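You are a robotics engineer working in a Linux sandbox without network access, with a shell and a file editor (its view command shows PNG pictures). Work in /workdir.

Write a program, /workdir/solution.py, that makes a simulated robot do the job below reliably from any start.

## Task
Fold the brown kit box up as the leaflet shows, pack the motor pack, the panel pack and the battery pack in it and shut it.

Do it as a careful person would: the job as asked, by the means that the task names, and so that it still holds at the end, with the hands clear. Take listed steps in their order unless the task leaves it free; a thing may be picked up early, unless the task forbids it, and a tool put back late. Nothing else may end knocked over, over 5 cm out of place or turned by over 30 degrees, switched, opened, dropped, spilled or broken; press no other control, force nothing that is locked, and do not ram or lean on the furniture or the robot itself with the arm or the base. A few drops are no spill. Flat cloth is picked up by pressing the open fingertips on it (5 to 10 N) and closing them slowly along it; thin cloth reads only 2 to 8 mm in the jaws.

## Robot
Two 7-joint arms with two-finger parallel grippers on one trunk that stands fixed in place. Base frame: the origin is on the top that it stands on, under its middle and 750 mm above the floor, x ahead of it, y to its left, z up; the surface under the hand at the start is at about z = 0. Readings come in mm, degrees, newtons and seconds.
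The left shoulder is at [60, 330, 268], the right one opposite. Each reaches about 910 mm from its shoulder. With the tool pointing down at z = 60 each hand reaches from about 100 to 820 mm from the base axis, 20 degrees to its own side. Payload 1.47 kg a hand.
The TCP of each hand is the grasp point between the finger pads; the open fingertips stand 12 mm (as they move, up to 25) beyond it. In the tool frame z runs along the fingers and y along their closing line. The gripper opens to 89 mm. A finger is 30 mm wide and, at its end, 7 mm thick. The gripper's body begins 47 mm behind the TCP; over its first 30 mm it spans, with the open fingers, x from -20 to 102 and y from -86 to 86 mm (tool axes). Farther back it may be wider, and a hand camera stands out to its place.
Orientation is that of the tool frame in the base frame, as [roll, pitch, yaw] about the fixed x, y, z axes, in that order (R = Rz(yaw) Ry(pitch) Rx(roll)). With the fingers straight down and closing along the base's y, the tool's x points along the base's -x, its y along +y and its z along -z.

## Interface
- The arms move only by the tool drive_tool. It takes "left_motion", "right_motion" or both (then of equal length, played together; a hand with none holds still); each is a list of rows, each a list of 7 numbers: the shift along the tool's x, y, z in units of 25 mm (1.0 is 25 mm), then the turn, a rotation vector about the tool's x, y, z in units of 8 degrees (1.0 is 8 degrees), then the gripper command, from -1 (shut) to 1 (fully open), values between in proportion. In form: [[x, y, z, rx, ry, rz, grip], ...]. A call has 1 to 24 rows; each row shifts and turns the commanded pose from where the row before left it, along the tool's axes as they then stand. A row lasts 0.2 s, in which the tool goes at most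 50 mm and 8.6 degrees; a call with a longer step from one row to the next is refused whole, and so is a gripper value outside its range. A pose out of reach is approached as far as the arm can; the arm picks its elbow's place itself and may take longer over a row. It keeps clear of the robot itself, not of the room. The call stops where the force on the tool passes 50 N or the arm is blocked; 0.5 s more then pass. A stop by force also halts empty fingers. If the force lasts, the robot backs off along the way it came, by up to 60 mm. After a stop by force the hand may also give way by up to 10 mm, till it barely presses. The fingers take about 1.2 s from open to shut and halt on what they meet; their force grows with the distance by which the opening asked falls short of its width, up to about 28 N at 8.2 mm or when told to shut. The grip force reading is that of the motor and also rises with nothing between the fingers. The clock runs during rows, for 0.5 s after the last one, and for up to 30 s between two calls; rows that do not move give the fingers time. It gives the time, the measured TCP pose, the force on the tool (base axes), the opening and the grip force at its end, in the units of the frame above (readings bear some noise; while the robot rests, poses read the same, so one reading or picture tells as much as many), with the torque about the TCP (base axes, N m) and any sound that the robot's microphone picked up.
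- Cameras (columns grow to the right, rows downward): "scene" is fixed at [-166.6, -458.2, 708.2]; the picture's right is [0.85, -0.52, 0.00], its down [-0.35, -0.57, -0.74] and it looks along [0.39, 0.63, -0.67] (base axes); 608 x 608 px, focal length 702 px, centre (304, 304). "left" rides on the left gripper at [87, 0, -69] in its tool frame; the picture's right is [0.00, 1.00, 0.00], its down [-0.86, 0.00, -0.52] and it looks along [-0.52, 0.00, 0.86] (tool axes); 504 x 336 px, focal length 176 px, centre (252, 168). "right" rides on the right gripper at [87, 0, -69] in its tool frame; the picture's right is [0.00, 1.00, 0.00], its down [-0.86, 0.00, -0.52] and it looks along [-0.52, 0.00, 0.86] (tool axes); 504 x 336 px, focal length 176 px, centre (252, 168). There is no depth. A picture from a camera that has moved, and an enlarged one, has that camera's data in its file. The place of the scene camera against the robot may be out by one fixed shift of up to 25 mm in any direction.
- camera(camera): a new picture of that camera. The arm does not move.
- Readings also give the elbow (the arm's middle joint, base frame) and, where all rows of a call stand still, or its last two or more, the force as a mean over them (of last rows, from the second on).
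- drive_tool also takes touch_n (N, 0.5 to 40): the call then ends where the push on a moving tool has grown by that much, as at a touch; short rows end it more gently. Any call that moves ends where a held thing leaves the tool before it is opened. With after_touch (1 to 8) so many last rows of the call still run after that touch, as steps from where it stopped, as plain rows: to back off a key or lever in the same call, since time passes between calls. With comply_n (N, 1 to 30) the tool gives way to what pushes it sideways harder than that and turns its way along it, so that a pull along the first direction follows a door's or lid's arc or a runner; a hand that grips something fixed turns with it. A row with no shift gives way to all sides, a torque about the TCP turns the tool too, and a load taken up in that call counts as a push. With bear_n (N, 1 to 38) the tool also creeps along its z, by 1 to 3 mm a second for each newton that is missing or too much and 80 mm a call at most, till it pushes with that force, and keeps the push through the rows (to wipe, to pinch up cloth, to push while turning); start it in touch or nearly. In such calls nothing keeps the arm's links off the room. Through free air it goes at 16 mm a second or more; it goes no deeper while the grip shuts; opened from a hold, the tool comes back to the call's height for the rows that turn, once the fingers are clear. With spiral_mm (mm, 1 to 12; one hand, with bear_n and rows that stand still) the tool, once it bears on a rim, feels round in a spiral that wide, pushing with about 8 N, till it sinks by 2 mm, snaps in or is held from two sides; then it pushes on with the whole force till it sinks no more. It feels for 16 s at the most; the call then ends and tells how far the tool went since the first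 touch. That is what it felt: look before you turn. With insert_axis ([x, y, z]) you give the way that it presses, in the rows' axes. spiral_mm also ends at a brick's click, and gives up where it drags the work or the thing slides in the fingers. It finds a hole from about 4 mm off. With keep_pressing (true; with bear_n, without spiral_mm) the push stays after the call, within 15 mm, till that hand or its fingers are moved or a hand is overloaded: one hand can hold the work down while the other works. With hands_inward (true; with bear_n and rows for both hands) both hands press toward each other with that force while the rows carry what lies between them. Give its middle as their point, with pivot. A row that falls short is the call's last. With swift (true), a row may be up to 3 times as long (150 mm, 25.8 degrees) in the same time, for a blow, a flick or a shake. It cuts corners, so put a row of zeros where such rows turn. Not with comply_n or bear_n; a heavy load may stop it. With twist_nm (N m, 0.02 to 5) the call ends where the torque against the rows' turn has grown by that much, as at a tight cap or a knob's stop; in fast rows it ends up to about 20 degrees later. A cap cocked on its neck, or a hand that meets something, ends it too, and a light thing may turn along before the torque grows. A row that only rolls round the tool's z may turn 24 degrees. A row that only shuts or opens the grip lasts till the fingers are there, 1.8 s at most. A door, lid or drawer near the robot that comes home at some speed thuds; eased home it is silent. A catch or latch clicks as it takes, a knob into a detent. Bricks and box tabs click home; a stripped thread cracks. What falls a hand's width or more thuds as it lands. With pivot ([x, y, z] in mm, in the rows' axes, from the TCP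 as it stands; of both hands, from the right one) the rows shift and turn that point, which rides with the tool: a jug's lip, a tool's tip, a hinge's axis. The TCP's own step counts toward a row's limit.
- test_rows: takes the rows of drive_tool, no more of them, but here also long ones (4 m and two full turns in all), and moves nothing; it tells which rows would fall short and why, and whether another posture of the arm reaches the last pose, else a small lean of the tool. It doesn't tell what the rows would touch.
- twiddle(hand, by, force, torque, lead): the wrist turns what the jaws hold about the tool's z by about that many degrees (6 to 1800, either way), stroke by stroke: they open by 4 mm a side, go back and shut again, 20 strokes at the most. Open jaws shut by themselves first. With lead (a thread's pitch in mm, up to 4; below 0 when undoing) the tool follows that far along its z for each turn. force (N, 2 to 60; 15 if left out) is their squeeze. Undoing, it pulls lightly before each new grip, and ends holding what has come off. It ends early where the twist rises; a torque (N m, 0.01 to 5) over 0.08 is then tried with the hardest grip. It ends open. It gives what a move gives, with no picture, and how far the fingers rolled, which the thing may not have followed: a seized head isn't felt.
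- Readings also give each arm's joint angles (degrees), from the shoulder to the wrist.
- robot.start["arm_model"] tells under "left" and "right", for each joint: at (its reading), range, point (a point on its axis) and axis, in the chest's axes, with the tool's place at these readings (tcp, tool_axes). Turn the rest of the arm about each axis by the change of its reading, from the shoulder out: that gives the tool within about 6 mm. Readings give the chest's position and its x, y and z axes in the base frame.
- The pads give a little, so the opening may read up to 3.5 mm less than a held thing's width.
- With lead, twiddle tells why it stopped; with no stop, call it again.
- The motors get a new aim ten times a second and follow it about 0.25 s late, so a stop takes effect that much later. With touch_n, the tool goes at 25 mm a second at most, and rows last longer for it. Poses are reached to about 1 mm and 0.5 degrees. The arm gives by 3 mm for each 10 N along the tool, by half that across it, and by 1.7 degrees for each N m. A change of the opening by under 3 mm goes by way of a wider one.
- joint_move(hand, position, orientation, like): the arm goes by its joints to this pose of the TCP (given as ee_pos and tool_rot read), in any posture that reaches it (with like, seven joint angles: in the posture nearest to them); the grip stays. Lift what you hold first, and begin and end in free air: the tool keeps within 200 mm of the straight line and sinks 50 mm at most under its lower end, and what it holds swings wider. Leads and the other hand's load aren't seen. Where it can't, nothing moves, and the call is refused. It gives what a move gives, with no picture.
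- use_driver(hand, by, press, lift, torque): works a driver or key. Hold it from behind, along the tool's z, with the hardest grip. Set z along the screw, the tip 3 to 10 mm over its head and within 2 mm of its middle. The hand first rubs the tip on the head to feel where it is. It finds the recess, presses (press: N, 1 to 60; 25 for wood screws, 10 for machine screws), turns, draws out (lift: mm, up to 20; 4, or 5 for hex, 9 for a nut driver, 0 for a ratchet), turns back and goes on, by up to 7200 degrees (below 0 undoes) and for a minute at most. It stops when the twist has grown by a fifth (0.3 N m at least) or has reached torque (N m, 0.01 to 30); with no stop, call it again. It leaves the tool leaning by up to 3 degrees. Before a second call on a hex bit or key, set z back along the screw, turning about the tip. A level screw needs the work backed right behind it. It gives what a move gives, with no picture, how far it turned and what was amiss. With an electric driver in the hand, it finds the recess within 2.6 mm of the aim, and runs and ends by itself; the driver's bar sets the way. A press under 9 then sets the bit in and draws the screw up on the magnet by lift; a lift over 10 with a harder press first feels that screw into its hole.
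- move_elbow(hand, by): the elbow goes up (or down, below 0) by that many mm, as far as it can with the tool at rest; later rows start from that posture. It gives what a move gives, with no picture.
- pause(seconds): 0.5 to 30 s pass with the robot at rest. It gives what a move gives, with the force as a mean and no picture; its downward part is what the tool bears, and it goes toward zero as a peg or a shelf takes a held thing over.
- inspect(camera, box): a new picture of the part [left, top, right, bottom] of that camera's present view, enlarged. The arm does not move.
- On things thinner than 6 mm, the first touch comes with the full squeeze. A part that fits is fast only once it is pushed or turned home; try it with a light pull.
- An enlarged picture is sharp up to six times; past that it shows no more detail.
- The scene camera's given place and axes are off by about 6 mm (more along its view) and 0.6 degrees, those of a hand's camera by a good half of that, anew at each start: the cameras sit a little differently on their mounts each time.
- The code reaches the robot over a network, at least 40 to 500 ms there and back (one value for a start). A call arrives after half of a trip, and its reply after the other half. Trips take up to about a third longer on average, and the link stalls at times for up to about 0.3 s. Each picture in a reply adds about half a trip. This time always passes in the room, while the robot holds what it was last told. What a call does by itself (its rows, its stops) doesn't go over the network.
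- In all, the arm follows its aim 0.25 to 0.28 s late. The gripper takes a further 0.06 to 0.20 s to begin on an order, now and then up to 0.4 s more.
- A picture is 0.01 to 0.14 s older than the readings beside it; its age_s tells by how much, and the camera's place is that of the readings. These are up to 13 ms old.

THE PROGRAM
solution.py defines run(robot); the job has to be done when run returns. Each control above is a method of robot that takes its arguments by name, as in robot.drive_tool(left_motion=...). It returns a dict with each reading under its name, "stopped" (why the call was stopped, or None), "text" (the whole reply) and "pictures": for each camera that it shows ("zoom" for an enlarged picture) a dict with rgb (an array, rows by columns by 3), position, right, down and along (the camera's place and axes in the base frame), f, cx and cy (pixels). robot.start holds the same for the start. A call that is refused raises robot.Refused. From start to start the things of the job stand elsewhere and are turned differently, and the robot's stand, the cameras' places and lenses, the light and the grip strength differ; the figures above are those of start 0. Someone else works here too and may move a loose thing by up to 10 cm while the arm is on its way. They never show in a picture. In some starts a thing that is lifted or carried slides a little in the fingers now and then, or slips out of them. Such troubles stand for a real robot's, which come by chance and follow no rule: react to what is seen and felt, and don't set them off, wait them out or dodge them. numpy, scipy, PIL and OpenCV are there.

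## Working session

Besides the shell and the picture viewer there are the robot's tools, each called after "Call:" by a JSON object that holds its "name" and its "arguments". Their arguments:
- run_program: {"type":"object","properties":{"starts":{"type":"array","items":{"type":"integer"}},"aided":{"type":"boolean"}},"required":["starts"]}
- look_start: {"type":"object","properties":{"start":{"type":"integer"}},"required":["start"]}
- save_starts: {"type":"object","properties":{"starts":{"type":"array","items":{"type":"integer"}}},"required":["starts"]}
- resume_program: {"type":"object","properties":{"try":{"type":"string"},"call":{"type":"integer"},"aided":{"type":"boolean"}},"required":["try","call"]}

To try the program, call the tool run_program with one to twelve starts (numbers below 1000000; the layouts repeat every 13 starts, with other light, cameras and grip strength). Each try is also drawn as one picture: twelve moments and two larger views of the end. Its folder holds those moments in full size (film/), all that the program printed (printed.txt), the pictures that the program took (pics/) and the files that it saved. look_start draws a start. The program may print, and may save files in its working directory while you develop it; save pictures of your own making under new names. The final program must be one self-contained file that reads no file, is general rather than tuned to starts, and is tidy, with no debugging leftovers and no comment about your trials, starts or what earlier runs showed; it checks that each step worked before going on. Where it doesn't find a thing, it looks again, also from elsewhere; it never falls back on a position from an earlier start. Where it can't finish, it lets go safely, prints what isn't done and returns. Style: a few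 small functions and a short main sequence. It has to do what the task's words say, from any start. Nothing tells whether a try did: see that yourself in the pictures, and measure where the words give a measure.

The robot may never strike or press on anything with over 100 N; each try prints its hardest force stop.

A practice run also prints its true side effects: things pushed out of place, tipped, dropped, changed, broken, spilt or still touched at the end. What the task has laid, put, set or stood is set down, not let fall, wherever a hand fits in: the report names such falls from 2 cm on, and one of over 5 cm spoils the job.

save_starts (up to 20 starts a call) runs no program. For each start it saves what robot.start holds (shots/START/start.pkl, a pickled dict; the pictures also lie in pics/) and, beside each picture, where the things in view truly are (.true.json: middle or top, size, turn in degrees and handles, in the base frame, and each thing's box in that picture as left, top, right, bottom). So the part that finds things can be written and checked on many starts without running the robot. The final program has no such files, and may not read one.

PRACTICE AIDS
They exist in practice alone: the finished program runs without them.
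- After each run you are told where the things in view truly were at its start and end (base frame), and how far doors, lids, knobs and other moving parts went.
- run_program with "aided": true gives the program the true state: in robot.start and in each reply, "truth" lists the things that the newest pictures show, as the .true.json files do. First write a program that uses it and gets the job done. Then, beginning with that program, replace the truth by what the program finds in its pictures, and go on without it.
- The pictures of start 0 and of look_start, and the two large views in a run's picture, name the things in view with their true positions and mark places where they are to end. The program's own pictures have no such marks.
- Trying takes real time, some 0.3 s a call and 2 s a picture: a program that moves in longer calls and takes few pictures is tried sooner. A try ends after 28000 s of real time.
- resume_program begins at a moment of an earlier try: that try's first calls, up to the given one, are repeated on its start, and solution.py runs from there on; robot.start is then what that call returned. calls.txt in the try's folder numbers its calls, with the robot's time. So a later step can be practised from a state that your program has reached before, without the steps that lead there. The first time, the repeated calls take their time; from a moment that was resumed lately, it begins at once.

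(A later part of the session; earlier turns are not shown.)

```bash
cd /workdir; cat dev/rig.py dev/dbg.py dev/cheat.py
```

```text
import re
from contextlib import suppress

import numpy as np
from scipy.spatial.transform import Rotation

X, Y, Z = np.eye(3)
WIDE = 89.0                      # the jaws' full opening


class Failed(Exception):
    """A step did not work and cannot be put right."""


def vec(*v):
    return np.array(v, float)


def unit(v):
    return np.asarray(v, float) / np.linalg.norm(v)


def turn(axis, degrees):
    return Rotation.from_rotvec(unit(axis) * np.radians(degrees)).as_matrix()


def sin(degrees):
    return np.sin(np.radians(degrees))


def cos(degrees):
    return np.cos(np.radians(degrees))


def tool(camera_side, lean_x=0, lean_y=0, spin=0):
    """Tool axes: fingers down, the wrist leaning toward +x and +y by these angles."""
    z = -unit([np.tan(np.radians(lean_x)), np.tan(np.radians(lean_y)), 1])
    x = turn(Z, spin) @ camera_side
    x = unit(x - z * (x @ z))
    return np.stack([x, np.cross(z, x), z], 1)


def tip_length(opening):
    """How far the fingertips stand beyond the TCP; they swing on 55 mm links."""
    return np.sqrt(55 ** 2 - (opening / 2 - 9) ** 2) - 29.9


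def at_tip(point, axes, opening, side=None, out=0.0):
    """The pose that puts the middle between the fingertips on a point; with side, the
    inner edge of the fingertip on that side (or the place `out` mm behind that edge)."""
    tcp = point - axes[:, 2] * tip_length(opening)
    if side is not None:
        tcp = tcp - axes[:, 1] * np.sign(axes[:, 1] @ side) * (opening / 2 + out)
    return tcp, axes, opening


def between(a, b, step=40.0, rows=1):
    """Evenly spaced poses from a (left out) to b, each within a row's limits."""
    swing = Rotation.from_matrix(a[1].T @ b[1]).as_rotvec()
    n = int(max(rows, np.ceil(np.linalg.norm(b[0] - a[0]) / step), np.ceil(np.degrees(np.linalg.norm(swing)) / 8.4)))
    return [(a[0] + (b[0] - a[0]) * t, a[1] @ Rotation.from_rotvec(swing * t).as_matrix(), b[2])
            for t in np.arange(1, n + 1) / n]


def shifted(pose, by, opening=None):
    return pose[0] + by, pose[1], pose[2] if opening is None else opening


class Frame:
    """A frame on the table; y may be mirrored."""

    def __init__(self, x=0.0, y=0.0, yaw=0.0, mirror=1):
        self.origin, self.yaw, self.mirror = vec(x, y, 0), yaw, mirror
        self.flip = np.diag([1.0, mirror, 1.0])
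        self.axes = turn(Z, yaw) @ self.flip

    def out(self, pose):
        return self.origin + self.axes @ pose[0], self.axes @ pose[1] @ self.flip, pose[2]

    def into(self, pose):
        return self.axes.T @ (pose[0] - self.origin), self.axes.T @ pose[1] @ self.flip, pose[2]


class Rig:
    """The two arms. Poses are (TCP, tool axes, opening) in self.frame."""

    def __init__(self, robot):
        self.robot, self.reply, self.frame = robot, robot.start, Frame()
        self.side, self.carrying, self.clicks = {'N': 'left', 'F': 'right'}, False, 0
        self.aim = {side: self.read(side) for side in ('left', 'right')}

    def read(self, side):
        axes = Rotation.from_euler('xyz', self.reply[side + '_tool_rot'], degrees=True).as_matrix()
        return vec(*self.reply[side + '_ee_pos']), axes, self.reply[side + '_opening']

    def pose(self, hand):
        return self.frame.into(self.read(self.side[hand]))

    def goal(self, hand):
        return self.frame.into(self.aim[self.side[hand]])

    def force(self, hand):
        return self.frame.axes.T @ vec(*self.reply[self.side[hand] + '_contact_force'])

    def joints(self, hand):
        return vec(*self.reply[self.side[hand] + '_joint angles'])

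    def rows(self, side, path):
        rows, (p, r, _) = [], self.aim[side]
        for q, s, opening in path:
            swing = np.degrees(Rotation.from_matrix(r.T @ s).as_rotvec())
            grip = np.clip(2 * opening / WIDE - 1, -1, 1)
            rows.append([float(v) for v in (*(r.T @ (q - p) / 25), *(swing / 8), grip)])
            p, r = q, s
        return rows

    def move(self, step=40.0, options=None, **routes):
        """Takes each named hand through its poses; two hands keep in step. False if stopped."""
        here = {hand: self.goal(hand) for hand in routes}
        paths = {self.side[hand]: [] for hand in routes}
        for i in range(max(map(len, routes.values()))):
            there = {hand: route[min(i, len(route) - 1)] for hand, route in routes.items()}
            n = max(len(between(here[hand], there[hand], step)) for hand in routes)
            for hand in routes:
                paths[self.side[hand]] += map(self.frame.out, between(here[hand], there[hand], step, n))
            here = there
        while any(paths.values()):
            motions = {side + '_motion': self.rows(side, path[:24]) for side, path in paths.items()}
            self.reply = self.robot.drive_tool(**motions, **(options or {}))
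            stopped = self.reply['stopped']
            self.clicks += sum(heard.count('click') for heard in re.findall(r'heard: (.*)', self.reply['text']))
            short = [float(mm) for mm in re.findall(r'short by ([\d.]+) mm', self.reply['text'])]
            for side, path in paths.items():
                self.aim[side] = path[:24][-1]
                if stopped or options or np.linalg.norm(self.reply[side + '_contact_force']) < 2:
                    self.aim[side] = self.read(side)[:2] + self.aim[side][2:]
            if stopped:
                self.aim = {side: self.read(side)[:2] + aim[2:] for side, aim in self.aim.items()}
            if max(short, default=0) > 6:
                raise Failed('a pose was out of reach')
            if stopped and 'left the tool' in stopped and not self.carrying:
                row = int(re.search(r'row (\d+)', stopped).group(1))
                paths = {side: between(self.aim[side], path[row - 1], rows=3) + path[row:] for side, path in paths.items()}
            elif stopped and (not options or 'as was asked' not in stopped):
                raise Failed(stopped)
            elif stopped:
                return False
            else:
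                paths = {side: path[24:] for side, path in paths.items()}
        return True

    def press(self, hand, by):
        """Shifts the aim of a hand that is in touch with something."""
        pose = shifted(self.goal(hand), by)
        self.move(**{hand: [pose]})
        self.aim[self.side[hand]] = self.frame.out(pose)

    def swing(self, hand, pose, like=None):
        """Goes by the joints, in the posture nearest to `like`."""
        side = self.side[hand]
        p, r, _ = self.frame.out(pose)
        self.reply = self.robot.joint_move(
            hand=side, position=p.tolist(), orientation=Rotation.from_matrix(r).as_euler('xyz', degrees=True).tolist(),
            **({'like': list(like)} if like is not None else {}))
        self.aim[side] = self.read(side)[:2] + self.aim[side][2:]
        if self.reply['stopped']:
            raise Failed(self.reply['stopped'])
import json
np.set_printoptions(precision=1, suppress=True, linewidth=220)
_log=open('log.txt','w'); _looks=open('looks.jsonl','w')
def log(*a):
    _log.write(' '.join(str(x) for x in a)+'\n'); _log.flush()
_seen={}; _last=['']
def truth(rig):
    T={t['name'].replace('brown kit box ',''):t for t in rig.reply.get('truth',[])}; _seen.update(T); return T
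def true_angles(rig,T):
    m=1 if cos(_seen['brown kit box']['yaw'])>0 else -1; A={}
    for n,t in T.items():
        if 'now' in t:
            w=n.replace('lid wing','wing').replace('lid flap','flap').split()
            if w[0] in('left','right'): w[0]='far' if (w[0]=='right')==(m>0) else 'near'
            A[' '.join(w)]=t['now']
    return A
def angles(rig):
    T=truth(rig); m=rig.frame.mirror
    if 'brown kit box' not in _seen: return ''
    A=true_angles(rig,_seen); old=getattr(rig,'_A',{}); rig._A={**old}
    s=''
    for n,a in sorted(A.items()):
        if abs(a-old.get(n,0))>2.5:
            s+=f" {''.join(x[0] for x in n.split()) if ' ' in n else n}{'g' if 'wing' in n else ''}={a:.0f}"; rig._A[n]=a
    if 'brown kit box' in T:
        t=T['brown kit box']; c=rig.frame.axes.T@(vec(*t['centre'])-rig.frame.origin); dy=wrap(t['yaw']-rig.frame.yaw-(180 if m<0 else 0))
        s+=f" box{np.round(c).astype(int)} {dy*m:.0f}"+(f" t{t['tilt']}" if t['tilt'] else '')
    return s
def st(rig,tag,hands='NF',j=False):
    if tag=='home' and j==1 and rig.pose(hands)[0][2]>200: return
    s=''
    if tag=='state': rig._A={}
    for h in hands:
        p=rig.pose(h); s+=f" {h}{p[0]} e{p[0]-rig.goal(h)[0]} F{np.round(rig.force(h)).astype(int)} o{p[2]:.0f}"
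        if j: s+=f" j{np.round(rig.joints(h)).astype(int)}"
    log(tag,f"{rig.reply['time']:.0f}s",s,angles(rig))
def record(rig,tag,pics,**more):
    import inspect
    truth(rig)
    _looks.write(json.dumps(dict(tag=tag,by=[f.function for f in inspect.stack()[2:7]],time=rig.reply['time'],mirror=rig.frame.mirror,truth=_seen,
        pics={k:[float(v) for v in p['position']] for k,p in pics.items()},**more))+'\n'); _looks.flush()
class Count:
    def __init__(s,r,n=0): s.r=r; s.n=n; s.start=r.start; s.Refused=r.Refused
    def __getattr__(s,k):
        f=getattr(s.r,k)
        def g(**a):
            s.n+=1
            r=f(**a)
            for l in r.get('text','').split('\n') if k not in('camera','inspect','test_rows') else []:
                if l and not l.startswith(('stops so','time','left_','right_','chest','left joints','right joints','head pan')) and 'changed by as much' not in l: log('   !',s.n,l.replace('; the commanded pose is now the measured one','')[:200])
            return r
        return g
_init=Rig.__init__
Rig.__init__=lambda s,r:_init(s,Count(r))
BACK = vec(0, 71.7, 1.5)
def shoot(rig,*cams):
    P={}
    for c in cams:
        r=rig.robot.camera(camera=rig.side.get(c,c)); P.update(r['pictures']); rig.reply={**rig.reply,'truth':r.get('truth',[])}; truth(rig)
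    return P
def true_frame(rig):
    truth(rig); t=_seen['brown kit box']; m=1 if cos(t['yaw'])>0 else -1
    rig.frame=Frame(t['centre'][0],t['centre'][1],wrap(t['yaw']-(180 if m<0 else 0)),m)
    rig.side={'N':'left','F':'right'} if m>0 else {'N':'right','F':'left'}
    rig.angle={**getattr(rig,'angle',{}),**true_angles(rig,_seen)}
def locate_blank(rig):
    import collections
    P=shoot(rig,'scene','N','F'); true_frame(rig); record(rig,'locate',P)
    for n in ('far side','near side','far front ear','near front ear','far back ear','near back ear','front wall','wall top','inner wall','back wall','lid','flap','near wing','far wing'): rig.angle.setdefault(n,0)
def look(rig,*panels,only='NF'):
    P=shoot(rig,*only); true_frame(rig); record(rig,'look',P,panels=panels)
class Pack:
    def __init__(s,middle,along,size): s.middle,s.along,s.size=middle,along,size
    def corners(s): return s.middle+np.array([[a,b,c] for a in(-.5,.5) for b in(-.5,.5) for c in(-.5,.5)])*s.size@np.array([s.along,np.cross(Z,s.along),Z])
def find_pack(rig,name):
    P=shoot(rig,'F'); record(rig,'pack',P,name=name)
    if name not in _seen: return None
    t=_seen[name]; p=Pack(rig.frame.axes.T@(vec(*t['centre'])-rig.frame.origin),rig.frame.axes.T@vec(cos(t['yaw']),sin(t['yaw']),0),vec(*PACKS[name][0]))
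    log(name,p.middle,round(azimuth(p.along)),t['tilt']); return p
def search_pack(rig,name):
    if name=='motor pack':
        fly(rig,bench(rig,(250,-170,220),tool(X,spin=20),WIDE)); find_pack(rig,name)
        if 'pack board' not in _seen or abs(_seen['pack board']['centre'][1])>400:
            fly(rig,bench(rig,(210,-520,220),tool(X,spin=-50),WIDE))
    p=find_pack(rig,name)
    if p is None: raise Failed('unseen')
    return p
def free_place(rig):
    return bench(rig,(258,-325,0),tool(X))[0]*vec(1,1,0)
```

```bash
cd /workdir; cat dev/base.py dev/tray.py
```

```text
PARK, PARK_JOINTS = (290, 330, 330), (60, -50, -40, 130, -30, 90, 45)
LOOK_JOINTS = (62, -5, 12, 125, -5, 45, -10)


def up(pose, height):
    return shifted(pose, Z * height)


def jaws(pose, opening):
    return pose[0], pose[1], opening


def about(pose, point, axis, degrees):
    swing = turn(axis, degrees)
    return point + swing @ (pose[0] - point), swing @ pose[1], pose[2]


def poke(point, normal, axes):
    """The pose in which the shut fingers touch a panel at a point; normal points at them."""
    half = axes[:, :2] @ (vec(15, 7) * np.clip(5 * normal @ axes[:, :2], -1, 1))
    return at_tip(point + half, axes, 0)


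def bench(rig, point, axes, opening=0):
    """A pose given in the (mirrored) base frame, in the box's frame."""
    return rig.frame.into(Frame(mirror=rig.frame.mirror).out(at_tip(vec(*point), axes, opening)))


def spot(rig, x, y, yaw):
    return Frame(x, y * rig.frame.mirror, yaw * rig.frame.mirror, rig.frame.mirror)


def wrap(degrees):
    return (degrees + 180) % 360 - 180


def azimuth(v):
    return np.degrees(np.arctan2(v[1], v[0]))


def arm_base(rig, hand):
    return rig.frame.axes.T @ (vec(60, 330 if rig.side[hand] == 'left' else -330, 0) - rig.frame.origin)


def route(rig, hand, pose):
    """Poses that swing round the arm's base to a pose, and never turn the camera past that base."""
    base, ahead = arm_base(rig, hand), azimuth(rig.frame.axes.T @ X)

    def polar(p, r, _):
        bearing = wrap(azimuth(p - base) - ahead) + ahead
        camera = wrap(azimuth(r[:, 0] - r[:, 2] * r[2, 0] / r[2, 2]) - bearing) + bearing
        return vec(bearing, np.hypot(*(p - base)[:2]), p[2], camera, *np.degrees(np.arctan(r[:2, 2] / r[2, 2])))
    a, b = polar(*rig.goal(hand)), polar(*pose)
    n = int(max(abs(b - a)[[0, 3]]) // 25) + 1
    return [(base + vec(r * cos(bearing), r * sin(bearing), z), tool(X, lean_x, lean_y, camera), pose[2])
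            for bearing, r, z, camera, lean_x, lean_y in np.linspace(a, b, n + 1)[1:]]


def travel(rig, hand, pose):
    rig.move(**{hand: route(rig, hand, pose)})


def approach(rig, hand, pose, clear=60, then=()):
    """Sets the jaws, goes over the pose and comes straight down on it."""
    here = jaws(rig.goal(hand), pose[2])
    rig.move(**{hand: [here, *route(rig, hand, up(pose, max(clear, here[0][2] - pose[0][2]))), pose, *then]})


def lean_on(rig, hand, way, force, stiffness):
    """Pushes that way till the push is that hard."""
    for _ in range(7):
        push = -rig.force(hand) @ way
        if push > force - 1.5:
            st(rig, 'lean', hand, 1)
            return
        step = max(1, (force - push) / stiffness)
        rig.press(hand, way * step)
        stiffness = np.clip((-rig.force(hand) @ way - push) / step, 2.2, 6)
    if -rig.force(hand) @ way < force / 2:
        raise Failed('the card gives way')


def hold(rig, hand, point, axes, force=23, against=0 * Z):
    """Presses the card down with the shut fingertips, braced against a coming push."""
    pose = at_tip(vec(*point), axes, 0)
    approach(rig, hand, up(pose, 13), 45)
    if rig.move(options={'touch_n': 3}, **{hand: [up(pose, -6)]}):
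        raise Failed('there is nothing to hold down')
    for _ in range(7):
        wrong = rig.force(hand) - force * (Z + 0.3 * against)
        if abs(wrong).max() < 2.5:
            break
        rig.press(hand, wrong / vec(2.8, 2.8, 4.5))
    st(rig, 'hold', hand, 1)


def let_go(rig, hand, height=90):
    """Takes the load off without dragging the card, and rises."""
    here = jaws(rig.pose(hand), rig.goal(hand)[2])
    rig.move(**{hand: [here, up(here, 3), up(here, 25), up(here, height)]})


def pinch(rig, hand, point, axes, opening=50, clear=70):
    pose = at_tip(vec(*point), axes, 0)
    approach(rig, hand, jaws(pose, opening), clear, [pose, pose, pose])
    st(rig, 'pinched', hand, 1)
    check_card(rig, hand)


def check_card(rig, hand, layers=1):
    if not 3 * layers - 2 < rig.pose(hand)[2] < 3 * layers + 5:
        raise Failed('the jaws missed the card')


def unpinch(rig, hand, opening=40, height=80):
    pose = jaws(rig.goal(hand), opening)
    rig.move(**{hand: [pose, pose, up(pose, height)]})


def go_home(rig):
    """N out of the way; F over the box, where its camera sees all of it."""
    homes = {'N': (bench(rig, PARK, tool(X), WIDE), PARK_JOINTS),
             'F': (bench(rig, (np.clip(rig.frame.origin[0], 130, 190), 70, 220), tool(Y, 0, -18), WIDE), LOOK_JOINTS)}
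    if (rig.frame.axes @ (rig.goal('F')[0] - rig.goal('N')[0]))[0] > 30:
        rig.move(F=[up(rig.goal('F'), max(0, 160 - rig.goal('F')[0][2]))])
        make_room(rig)
    for hand, (home, joints) in homes.items():
        here = rig.goal(hand)
        if np.linalg.norm(here[0] - home[0]) > 20 or abs(here[1] - home[1]).max() > 0.2:
            here = up(here, max(0, home[0][2] - 100 - here[0][2]))
            rig.move(**{hand: [here]})
            travel(rig, hand, home)
        st(rig, 'home', hand, 1)
        if abs(rig.joints(hand) - joints).max() > 30:
            rig.swing(hand, home, joints)
            st(rig, 'reset', hand, 1)


def make_room(rig):
    travel(rig, 'F', bench(rig, (275, -230, 230), tool(X), WIDE))


def back_off(rig):
    """Eases off whatever the hands hold or press, and lifts them clear."""
    rig.carrying = False
    for hand in 'NF':
        here = rig.pose(hand)
        if here[0][2] < 200:
            loose = jaws(here, min(WIDE, here[2] + 12))
            for pose in (loose, shifted(loose, -20 * here[1][:, 2]), shifted(loose, -80 * here[1][:, 2])):
                with suppress(Failed):
                    rig.move(step=10, **{hand: [pose, pose]})


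class Panel:
    """A panel that lies flat; the pad of the outer finger lifts it by its free edge."""

    def __init__(self, rig, hand, hinge, out, length, camera, lean=(0, 0)):
        self.rig, self.hand, self.hinge, self.out, self.length = rig, hand, hinge, out, length
        self.axes = lambda outward: tool(camera, *(outward * out[:2] + lean))

    def go(self, *poses, **more):
        self.rig.move(**{self.hand: list(poses)}, **more)

    def point(self, angle, r):
        return self.hinge + self.out * (r * cos(angle) + 1.5 * sin(angle)) + Z * (r * sin(angle) - 1.5 * cos(angle))

    def edge(self, angle, inward=0, down=0, opening=45):
        return at_tip(self.point(angle, self.length) - self.out * inward - Z * down, self.axes(5), opening, self.out)

    def face(self, angle, opening=24):
        return at_tip(self.point(angle, self.length - 11), self.axes(15), opening, self.out)

    def crack(self, force=14, first=30):
        """Lifts the edge by friction till the crease gives and the panel stays off the table."""
        rig, hand, edge = self.rig, self.hand, self.edge
        start = up(edge(0, -9), 15 * abs(self.axes(5)[2, 0]))
        approach(rig, hand, up(start, 8), 50, [up(start, 3), up(start, -2)])
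        st(rig, 'table', hand, 1)
        high = rig.pose(hand)[0][2] - edge(0)[0][2]
        self.go(edge(0, -9, -high), edge(0, 6, -high), step=4)
        lean_on(rig, hand, -self.out, force, 2.2)
        more = (edge(0)[0] - rig.goal(hand)[0]) @ self.out
        off = (edge(0)[0] - rig.pose(hand)[0]) @ self.out - 1.5
        log('  high %.1f off %.1f more %.1f' % (high, off, more))
        self.hinge = self.hinge - self.out * off
        self.go(*[edge(a, more, -high) for a in np.linspace(0, first, 6)[1:]])
        st(rig, 'first', hand)
        if rig.force(hand) @ self.out < 4:
            raise Failed('the edge slipped off the pad')
        off = (edge(first)[0] - rig.pose(hand)[0]) @ self.out - 3
        log('  off %.1f' % off)
        self.hinge = self.hinge - self.out * off
        self.go(edge(first, -2), edge(15, -4, -high), edge(10, -5, -high), edge(10, -5, min(7, self.length * sin(10)) - high))
        self.high = high
        st(rig, 'released', hand)

    def fold(self, top=162, force=0):
        """Folds it well past upright, since it springs back about half the way."""
        self.crack()
        self.go(*[self.edge(a, 2.5, np.interp(a, [12, 30, 50, 80], [7 - self.high, 7, 7, 11]), 45 if a < 55 else 34) for a in np.arange(12, 81, 6)],
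                *[self.face(a) for a in [*range(90, top, 8), top, top]])
        st(self.rig, 'folded', self.hand, 1)
        if force:
            lean_on(self.rig, self.hand, -Z, force, 2.6)
        self.go(*[self.face(a) for a in range(top - 12, 70, -12)], self.face(70, 40), up(self.face(70, 40), 70))
        st(self.rig, 'left', self.hand)


def fold_ear(rig, hand, side, end, axes, start=None, z=14):
    """Sweeps an ear round till it lies along its side wall; axes gives the tool's axes at an angle."""
    def at(angle, off=0):
        along, normal = vec(-side * sin(angle), end * cos(angle), 0), vec(side * cos(angle), end * sin(angle), 0)
        return poke(vec(side * 98, end * 68.2, z) + along * np.interp(angle, [20, 60], [30, 38]) + normal * (1.5 + off),
                    normal, axes(angle))
    start = start or [at(0, 18)]
    approach(rig, hand, start[0], 55)
    rig.move(step=10, **{hand: [*start, at(0)]})
    st(rig, 'beside', hand, 1)
    rig.move(**{hand: [at(a) for a in [*range(10, 61, 10), *range(72, 150, 12), 152, 152]]})
    st(rig, 'ear in', hand, 1)
    rig.move(**{hand: [*[at(a) for a in range(135, 55, -15)], up(at(60), 55)]})
    st(rig, 'ear out', hand)
FLAT, TRAY, EARS, LID, PACKING = (108, 146, 0), (188, 148, 7), (185, 58, 0), (166, -20, 0), (186, 43, 0)


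def drag_blank(rig, way):
    """Slides the flat blank with a finger on its floor."""
    far = np.linalg.norm(way)
    way = way / far * min(1.15 * far + 3, 190)
    point = np.clip(bench(rig, (135, 60, 0), tool(X))[0] - way, (-70, -50, 3), (70, 50, 3))
    hold(rig, 'F', point, tool(Y, 0, 14 * max(0, unit(way)[1])), 10)
    here, askew = rig.goal('F'), np.clip(wrap(rig.frame.yaw) * rig.frame.mirror, -far / 6, far / 6)
    rig.move(step=6, F=[shifted(about(here, point, Z, -askew), way)])
    st(rig, 'dragged', 'F')
    let_go(rig, 'F', 60)


def carry(rig, hand, to, tilt):
    """Slides the box by its far side; with tilt, its front is lifted on the way."""
    if hand == 'F':
        pinch(rig, 'F', (96.3, 0, 14), tool(Y), 60)
    else:
        make_room(rig)
        pinch(rig, 'N', (96.3, 25, 14), tool(-Y), 40)
    here, new = rig.goal(hand), spot(rig, *to)
    raised = about(here, BACK, X, -tilt)
    rig.move(step=15, **{hand: [raised, rig.frame.into(new.out(raised)), rig.frame.into(new.out(here))]})
    rig.frame = new
    st(rig, 'carried', hand, 1)
    unpinch(rig, hand, 40, 90)


def bring(rig, place):
    """Gets the box to the place where the next step has room."""
    for _ in range(6):
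        there = spot(rig, *place)
        way = rig.frame.axes.T @ (there.origin - rig.frame.origin)
        flat = rig.angle['far side'] < 45
        log('bring', way, wrap(there.yaw - rig.frame.yaw))
        if np.linalg.norm(way) < 13 and (place == FLAT or abs(wrap(there.yaw - rig.frame.yaw)) < 5):
            return
        if flat:
            attempt(rig, drag_blank, way)
        else:
            attempt(rig, carry, 'F' if rig.angle['near side'] < 45 else 'N', place, 6 if place == LID else 0)
        look_round(rig)
    raise Failed('the box does not slide to its place')


def far_side(rig):
    yaw = wrap(rig.frame.yaw) * rig.frame.mirror
    point, axes, _ = bench(rig, (44, 112, 120), tool(-X, -6, -10, min(yaw, 0)))
    travel(rig, 'F', bench(rig, (250, 0, 180), tool(Y), 45))
    rig.swing('N', bench(rig, (330, 330, 330), tool(-Y)), [0, -20, 0, 120, 0, 70, -90])
    rig.move(N=[bench(rig, (220, 170, 226), tool(-X, spin=45)), (point, axes, 0)])
    hold(rig, 'N', (*(point + axes[:, 2] * tip_length(0))[:2], 3), axes, against=-X)
    if rig.angle['far side'] < 55:
        Panel(rig, 'F', vec(96.3, -10, 1.5), X, 48.7, Y).fold()
        look(rig, 'far side')
    if rig.angle['far front ear'] < 55:
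        fold_ear(rig, 'F', 1, -1, lambda a: tool(Y, 8), [at_tip(vec(139, -110, 14), tool(Y, 8), 0)])
    let_go(rig, 'N', 120)
    rig.move(F=[at_tip(vec(130, -130, 160), tool(Y), 45)])
    rig.move(N=[bench(rig, (220, 170, 226), tool(-X, spin=45)), bench(rig, (330, 330, 330), tool(-Y))])


def near_side(rig):
    make_room(rig)
    hold(rig, 'N', (55, 5, 3), tool(X, 10, spin=20), against=X)
    travel(rig, 'F', at_tip(vec(-30, -150, 130), tool(Y), 45))
    rig.move(F=[at_tip(vec(-90, -40, 120), tool(Y), 45)])
    if rig.angle['near side'] < 55:
        Panel(rig, 'F', vec(-96.3, -5, 1.5), -X, 48.7, Y).fold()
    look(rig, 'near side')
    fold_ear(rig, 'F', -1, -1, lambda a: tool(Y, np.interp(a, [60, 110], [-12, 6]), np.interp(a, [25, 45, 65, 80], [20, 10, 2, 0])),
             [at_tip(vec(*p), tool(Y, -12, 20), 0) for p in ((-130, -75, 45), (-122, -78, 14), (-114, -100, 14))])
    let_go(rig, 'N')


def front_wall(rig):
    travel(rig, 'F', at_tip(vec(55, -160, 120), tool(-X), 45))
    hold(rig, 'N', (66, 42, 3), tool(X, 8), against=Y)
    look(rig)
    off = 0

    def edge(angle, r, wall=0):
        slope = lambda a: vec(0, -cos(a), sin(a))
        return vec(55, off - 71.5, 1.5) + 47.8 * slope(wall) + 7 * slope((angle + wall) / 2) + r * slope(angle)

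    def pad(angle, r, down=0, opening=45):
        return at_tip(edge(angle, r) - Z * down, tool(-X, 0, -5), opening, -Y)

    def grip(wall, opening=0):
        return jaws(at_tip(edge(90, 24, wall), tool(-X), 0), opening)
    start = pad(0, 55.7, 1.5)
    rig.move(F=[up(start, 8), up(start, 3), start])
    rig.move(step=4, F=[pad(0, 42.7, 1.5)])
    lean_on(rig, 'F', Y, 13, 2.2)
    more = rig.goal('F')[0][1] - rig.pose('F')[0][1] + 1.5
    off = rig.pose('F')[0][1] - pad(0, 48.7)[0][1] - 1.5
    log('off', off, 'more', more)
    rig.move(F=[pad(a, 48.7 - more * np.interp(a, [20, 65], [1, .55]), 1.5) for a in (5, 12, 22, 33, 44, 55, 66)])
    st(rig, 'curled', 'F')
    rig.move(F=[pad(50, 56), pad(30, 56), pad(0, 56, -2)])
    st(rig, 'released', 'F')
    rig.move(F=[pad(a, 47.5, np.interp(a, [50, 80], [9, 16]), np.interp(a, [50, 80], [45, 20])) for a in np.arange(14, 91, 7.6)])
    rig.move(F=[grip(0)] * 3)
    st(rig, 'pinched', 'F')
    check_card(rig, 'F')
    rig.move(F=[grip(a) for a in range(8, 89, 8)])
    st(rig, 'up', 'F')
    rig.move(F=[grip(75), grip(60), grip(60, 40), shifted(grip(60, 40), vec(0, -15, 70))])
    st(rig, 'back', 'F')
    let_go(rig, 'N')


def roll_wall(rig):
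    travel(rig, 'F', at_tip(vec(-36, -150, 160), tool(Y), 0))
    pinch(rig, 'N', (96.3, 35, 14), tool(Y))
    look(rig)

    def go(tag, *steps, step=10):
        rig.move(step=step, F=[at_tip(vec(-36, y - 15, z), tool(Y, lean), opening, X) for y, z, opening, lean in steps])
        st(rig, tag, 'F')
    go('before', (-165, 130, 0, 0), (-165, 55, 0, 0), step=40)
    go('up', (-110, 58, 0, 0), (-80, 64, 0, 0), (-62, 65, 20, 0), step=12)
    go('astride', *[(-60, 64, 89, 0)] * 3, (-59, 62, 89, -16))
    go('side in', (-58, 61, 80, -17), (-58, 60, 72, -18), (-58, 59, 65, -18))
    go('press', (-55, 56, 64, -16), (-52, 52, 63, -13), (-51, 48, 63, -11), step=2)
    unpinch(rig, 'N', 30, 70)
    lock_tabs(rig)
    unpinch(rig, 'N', 30, 80)
    rig.move(F=[up(rig.goal('F'), 14)])
    unpinch(rig, 'F', 89, 70)


def lock_tabs(rig):

    def astride(y, z, gap=2):
        return at_tip(vec(55, y, z), tool(X), y + 73 + gap, Y)

    def on_wall(angle, r, gap=2):
        return astride(-65 + r * sin(angle) - 1.5 * cos(angle), 50 + r * cos(angle) + 1.5 * sin(angle), gap)
    travel(rig, 'N', up(on_wall(80, 38, 10), 70))
    look(rig)
    approach(rig, 'N', on_wall(80, 38, 10), 50)
    rig.move(step=5, N=[on_wall(a, r) for a, r in ((100, 38), (115, 39), (130, 40), (140, 42))])
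    st(rig, 'roll')
    eased = jaws(up(rig.pose('F'), 3), rig.goal('F')[2])
    rig.move(F=[eased])
    rig.move(step=3, N=[astride(-37, 12), astride(-39, 5.5), astride(-46, 5.5, 0), astride(-54, 6.5, 0), astride(-62, 8, 0)])
    st(rig, 'deep')
    pose, rig.clicks = rig.goal('N'), 0
    for _ in range(7):
        rig.move(N=[jaws(pose, 0), *[jaws(up(pose, 2), 0)] * 3])
        st(rig, 'squeezed')
        home = rig.pose('N')[2] < 12
        rig.move(N=[*[jaws(up(pose, 2), 11)] * 3, jaws(pose, 11)])
        st(rig, 'loose')
        if not home:
            continue
        lean_on(rig, 'F', -Z, 28, 2.6)
        if rig.clicks >= 2:
            return
        rig.move(F=[eased])
    raise Failed('the tabs do not click')


def squeeze_ear(rig, hand, side, axes):
    """Pinches a back ear flat against its side wall, so that it stays turned in."""
    def at(angle, opening):
        point = vec(side * (96.3 - 38 * sin(angle) + 1.5 * cos(angle)), 83.2 + 38 * cos(angle) + 1.5 * sin(angle), 14)
        return at_tip(point, axes, opening, -side * X)
    arc = [at(55, 44), at(75, 44), at(95, 44), at(115, 42), at(135, 34), at(155, 23)]
    shut = at_tip(vec(side * 94, 46, 14), axes, 0)
    approach(rig, hand, arc[0], 55)
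    st(rig, 'behind', hand, 1)
    rig.move(step=10, **{hand: [*arc, shut, shut, shut]})
    st(rig, 'squeezed', hand, 1)
    rig.move(step=10, **{hand: [jaws(shut, 23), *arc[::-1], up(arc[0], 60)]})
    st(rig, 'left', hand)


def back_ears(rig):
    hold(rig, 'F', (-50, -25, 3), tool(Y, 0, -5), 15)
    if rig.angle['far back ear'] < 65:
        fold_ear(rig, 'N', 1, 1, lambda a: tool(-Y), z=16)
    squeeze_ear(rig, 'N', 1, tool(-Y))
    pinch(rig, 'N', (96.3, 25, 14), tool(-Y), 40)
    let_go(rig, 'F', 110)
    look(rig)
    if rig.angle['near back ear'] < 65:
        fold_ear(rig, 'F', -1, 1, lambda a: tool(Y, 0, np.interp(a, [30, 80], [-12, 0])), z=16)
    squeeze_ear(rig, 'F', -1, tool(Y, 0, -8))
    unpinch(rig, 'N', 40, 90)
```

```bash
cd /workdir; cat dev/lid.py dev/packs.py dev/main.py
```

```text
def near_wing(rig):
    make_room(rig)
    hold(rig, 'N', (60, 186, 3), tool(X, 8), against=X)
    travel(rig, 'F', at_tip(vec(-50, 0, 130), tool(Y, 0, -15), 45))
    rig.move(F=[at_tip(vec(-90, 130, 120), tool(Y, 0, -15), 45)])
    Panel(rig, 'F', vec(-92, 190, 1.5), -X, 40, Y, (0, -15)).fold(178, 10)
    let_go(rig, 'N')


def far_wing(rig):
    hold(rig, 'F', (-55, 186, 3), tool(-X, -5), against=-X)
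    Panel(rig, 'N', vec(92, 190, 1.5), X, 40, -Y).fold(178, 10)
    let_go(rig, 'F')


def fold_flap(rig):
    hold(rig, 'F', (40, 132, 3), tool(X, 0, -8), against=-Y)
    Panel(rig, 'N', vec(55, 252.6, 1.5), Y, 39.9, X, (12, 0)).fold(125)
    let_go(rig, 'F')


def slope(angle):
    return vec(0, cos(angle), sin(angle))


def lid_point(angle, r, off=1.5):
    """A point on the lid's outer face; the back wall takes the first 90 degrees."""
    return BACK + 48.2 * slope(min(angle, 90)) + r * slope(angle) + off * slope(angle - 90) + X * 50


def behind_lid(angle, finger):
    """N's pose with its front (-1) or rear (1) finger behind the lid's free edge."""
    down = np.interp(angle, [12, 45, 90], [5, 12, 34])
    axes = tool(X, np.interp(angle, [50, 80], [12, 4]))
    return at_tip(lid_point(angle, 132.7) - Z * down, axes, 80, finger * Y, 7 * (finger < 0))


def raise_lid(rig, start, finger):
    approach(rig, 'N', shifted(behind_lid(start, finger), Y * 16), 70)
    st(rig, 'behind', 'N', 1)
    rig.move(step=15, N=[behind_lid(a, finger) for a in [*range(start, 90, 6), 90]])
    st(rig, 'upright')


def back_wall(rig):
    hold(rig, 'F', (-40, -25, 3), tool(X, 0, -5), 15)
    if rig.angle['back wall'] < 12:
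        pinch(rig, 'N', (55, 252.6, 14), tool(X, 12), 56, 60)
        start = rig.goal('N')

        def at(angle):
            return shifted(about(start, vec(0, 252.6, 1.5), X, max(0, angle - 40) * .6), 180.9 * (slope(angle) - Y))
        rig.move(step=20, N=[at(a) for a in range(5, 66, 5)])
        st(rig, 'lifted', 'N')
        rig.move(N=[at(a) for a in range(60, 19, -8)])
        unpinch(rig, 'N', 80, 60)
        st(rig, 'let go', 'N')
    raise_lid(rig, 12, 1)
    rig.move(N=[shifted(behind_lid(90, 1), -4 * Y)] * 8)
    st(rig, 'held', 'N')
    rig.move(step=20, N=[*[behind_lid(a, 1) for a in range(84, 29, -6)], *[shifted(behind_lid(30, 1), vec(0, 16, z)) for z in (0, 120)]])
    let_go(rig, 'F')


def on_lid(angle, r=70, opening=68):
    """N's front finger on the lid; near the end its rear finger braces the back wall."""
    return at_tip(lid_point(angle, r), tool(X, 7, min(187 - angle, (angle - 90) * .45)), opening, -Y, 7)


def on_flap(y, z):
    return at_tip(vec(45, y, z), tool(-X, 3, -23), 0, Y, 7)


def shut_lid(rig):
    hold(rig, 'F', (40, -69, 55), tool(-X, 3, -25), 12)
    raise_lid(rig, 30, -1)
    rig.move(step=15, N=[on_lid(a, 98 - (a - 90) * .3, 80) for a in [*range(96, 148, 6), 148, 148]])
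    st(rig, 'over', 'NF', 1)
    here = jaws(rig.pose('F'), 0)
    rig.move(F=[here, up(here, 5), on_flap(-90, 63), on_flap(-98, 80)])
    st(rig, 'F gone', 'NF', 1)
    rig.move(step=10, N=[on_lid(152, 74, 80), on_lid(157, 70, 80), on_lid(157), on_lid(157)])
    st(rig, 'braced', 'N', 1)
    rig.move(step=8, F=[on_flap(-90, 80), on_flap(-53.5, 80)])
    st(rig, 'flap in', 'NF', 1)
    rig.move(step=4, N=[on_lid(163)], F=[on_flap(-56.5, 65)])
    st(rig, '163')
    rig.move(step=4, N=[on_lid(168)], F=[on_flap(-60, 61)])
    st(rig, '168')
    rig.move(step=15, F=[on_flap(-75, 63), on_flap(-105, 90)])
    st(rig, 'F off')
    rig.move(step=4, N=[on_lid(173), on_lid(178.5)])
    st(rig, 'home', 'N', 1)
    rig.move(step=10, N=[shifted(rig.goal('N'), vec(0, 3, z)) for z in (3, 20, 100)])
PACKS = {'motor pack': ((62, 40, 28), (-40, -24)), 'panel pack': ((74, 52, 18), (41, -5)), 'battery pack': ((56, 33, 19), (-40, 26))}


def fly(rig, pose):
    """Takes F to a pose; past the front of its own base it goes high and close."""
    def beyond(p):
        return (rig.frame.axes @ (p[0] - arm_base(rig, 'F')))[1] * rig.frame.mirror < 0
    here = jaws(rig.goal('F'), pose[2])
    if beyond(pose) != beyond(here):
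        rig.move(F=[up(here, max(0, 220 - here[0][2]))])
        travel(rig, 'F', jaws(bench(rig, (280, -330, 200), tool(X)), pose[2]))
        travel(rig, 'F', up(pose, max(0, 180 - pose[0][2])))
    travel(rig, 'F', pose)


def grip_for(rig, pack):
    """The pose that grips a pack across its width, leaning so far that the arm has room."""
    away = pack.middle - arm_base(rig, 'F')
    along = pack.along * np.sign(pack.along @ away)
    lean = next((a for a in range(0, 26, 2) if np.hypot(*(away + along * 248 * sin(a))[:2]) > 235), 26)
    low = max(4 + 15 * sin(lean), pack.size[2] - 15)
    point = pack.middle + Z * (low - pack.size[2] / 2)
    return at_tip(point, turn(Z, azimuth(along)) @ tool(X, lean), pack.size[1]), lean, low


def move_pack(rig, name, place):
    pack = search_pack(rig, name)
    for height in (100, 45, 45, 45):
        grip, lean, low = grip_for(rig, pack)
        fly(rig, jaws(up(grip, height), WIDE if height > 50 else pack.size[1] + 26))
        before, pack = pack, find_pack(rig, name)
        if pack is None:
            raise Failed(f'the {name} is gone')
        if height < 50 and np.linalg.norm(pack.middle - before.middle) < 4:
            break
    grip, lean, low = grip_for(rig, pack)
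    log(name, 'lean', lean)
    rig.move(F=[jaws(up(grip, 28), pack.size[1] + 26)])
    if not rig.move(options={'touch_n': 4}, F=[jaws(grip, pack.size[1] + 26)]):
        raise Failed(f'the fingers landed on something beside the {name}')
    rig.move(F=[jaws(grip, 0)] * 3)
    st(rig, 'gripped', 'F', 1)
    if abs(rig.pose('F')[2] - pack.size[1]) > 5:
        raise Failed(f'the jaws missed the {name}')
    there = jaws(at_tip(place + Z * low, tool(X, lean), pack.size[1]), 0)
    rig.carrying = True
    rig.move(F=[up(rig.goal('F'), 66 - pack.middle[2] + pack.size[2] / 2)])
    fly(rig, up(there, 66 - place[2]))
    look(rig)
    rig.move(F=[up(there, 14)])
    st(rig, 'over', 'F', 1)
    rig.move(options={'touch_n': 3}, F=[up(there, -4)])
    st(rig, 'down', 'F')
    rig.carrying = False
    unpinch(rig, 'F', pack.size[1] + 7, 110)


def clear_the_way(rig):
    """Sets aside any pack that lies where the box is to go for its lid."""
    for name in PACKS:
        pack = find_pack(rig, name)
        if pack is not None:
            corners = (pack.corners() @ rig.frame.axes.T + rig.frame.origin - spot(rig, *LID).origin) * vec(1, rig.frame.mirror, 1)
            if ((abs(corners[:, 0]) < 108) & (corners[:, 1] > -81)).any():
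                log('in the way', name)
                move_pack(rig, name, free_place(rig))


def pack_box(rig):
    for name, (_, place) in PACKS.items():
        if not packed(rig, name):
            move_pack(rig, name, vec(*place, 3))
            if not packed(rig, name):
                raise Failed(f'the {name} does not lie right')


def packed(rig, name):
    pack = find_pack(rig, name)
    return pack is not None and (abs(pack.corners() - vec(0, 5, 18)) < vec(89, 63, 19)).all()


def attempt(rig, action, *arguments):
    """Tries an action; where it goes wrong, the hands back off."""
    try:
        action(rig, *arguments)
        return True
    except (Failed, rig.robot.Refused) as trouble:
        print(f'{action.__name__}: {trouble}')
        log('TROUBLE', action.__name__, trouble); st(rig, 'at', j=1)
        back_off(rig)
        return False


def look_round(rig, *panels):
    if not attempt(rig, go_home):
        go_home(rig)
    look(rig, *panels)


def find_blank(rig):
    rig.move(**{hand: [up(rig.goal(hand), max(1, 350 - rig.goal(hand)[0][2]))] for hand in 'NF'})
    for hand, mirror in (('N', 1), ('F', -1)):
        rig.swing(hand, Frame(mirror=mirror).out(at_tip(vec(*PARK), tool(X), WIDE)), PARK_JOINTS)
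    locate_blank(rig)
    look_round(rig)


def survey(rig):
    """Shows each hand camera the blank from three sides, which tells how it sits on its mount."""
    for hand, point, spins in (('F', (190, 30, 170), (90, 10, -70)), ('N', (250, 210, 190), (70, -10, -90))):
        for spin in spins:
            travel(rig, hand, bench(rig, point, tool(X, spin=spin), WIDE))
            look(rig, only=hand)
        if hand == 'F':
            make_room(rig)


STEPS = (
    (survey, FLAT, {}),
    (far_side, FLAT, {'far side': 55, 'far front ear': 55}),
    (near_side, TRAY, {'near side': 55, 'near front ear': 55}),
    (front_wall, TRAY, {'front wall': 20}),
    (roll_wall, TRAY, {'front wall': 80, 'inner wall': 80}),
    (back_ears, EARS, {'near back ear': 80, 'far back ear': 80}),
    (clear_the_way, EARS, {}),
    (near_wing, LID, {'near wing': 75}),
    (far_wing, LID, {'far wing': 75}),
    (fold_flap, LID, {'flap': 45}),
    (back_wall, LID, {'back wall': 15}),
    (pack_box, PACKING, {}),
    (shut_lid, PACKING, {'back wall': 80, 'lid': 84}),
)


def achieve(rig, step, place, least):
    """Does a step, and again if the panels it folds do not stand at their least angles."""
    for _ in range(3):
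        bring(rig, place)
        went_well = attempt(rig, step)
        look_round(rig, *least)
        if went_well and all(rig.angle[panel] >= angle for panel, angle in least.items()):
            log('====', step.__name__, 'done, calls', rig.robot.n); st(rig, 'state', '')
            return
        log('AGAIN', step.__name__); st(rig, 'state', '')
    raise Failed(f'{step.__name__} did not work')


def run(robot):
    rig, left = Rig(robot), list(STEPS)
    try:
        find_blank(rig)
        while left:
            achieve(rig, *left[0])
            left.pop(0)
    except (Failed, robot.Refused) as trouble:
        back_off(rig)
        print(f'Stopped: {trouble}. Not done:', ', '.join(step.__name__.replace('_', ' ') for step, _, _ in left))
        log('FAILED', trouble); st(rig, 'at', j=1)
```

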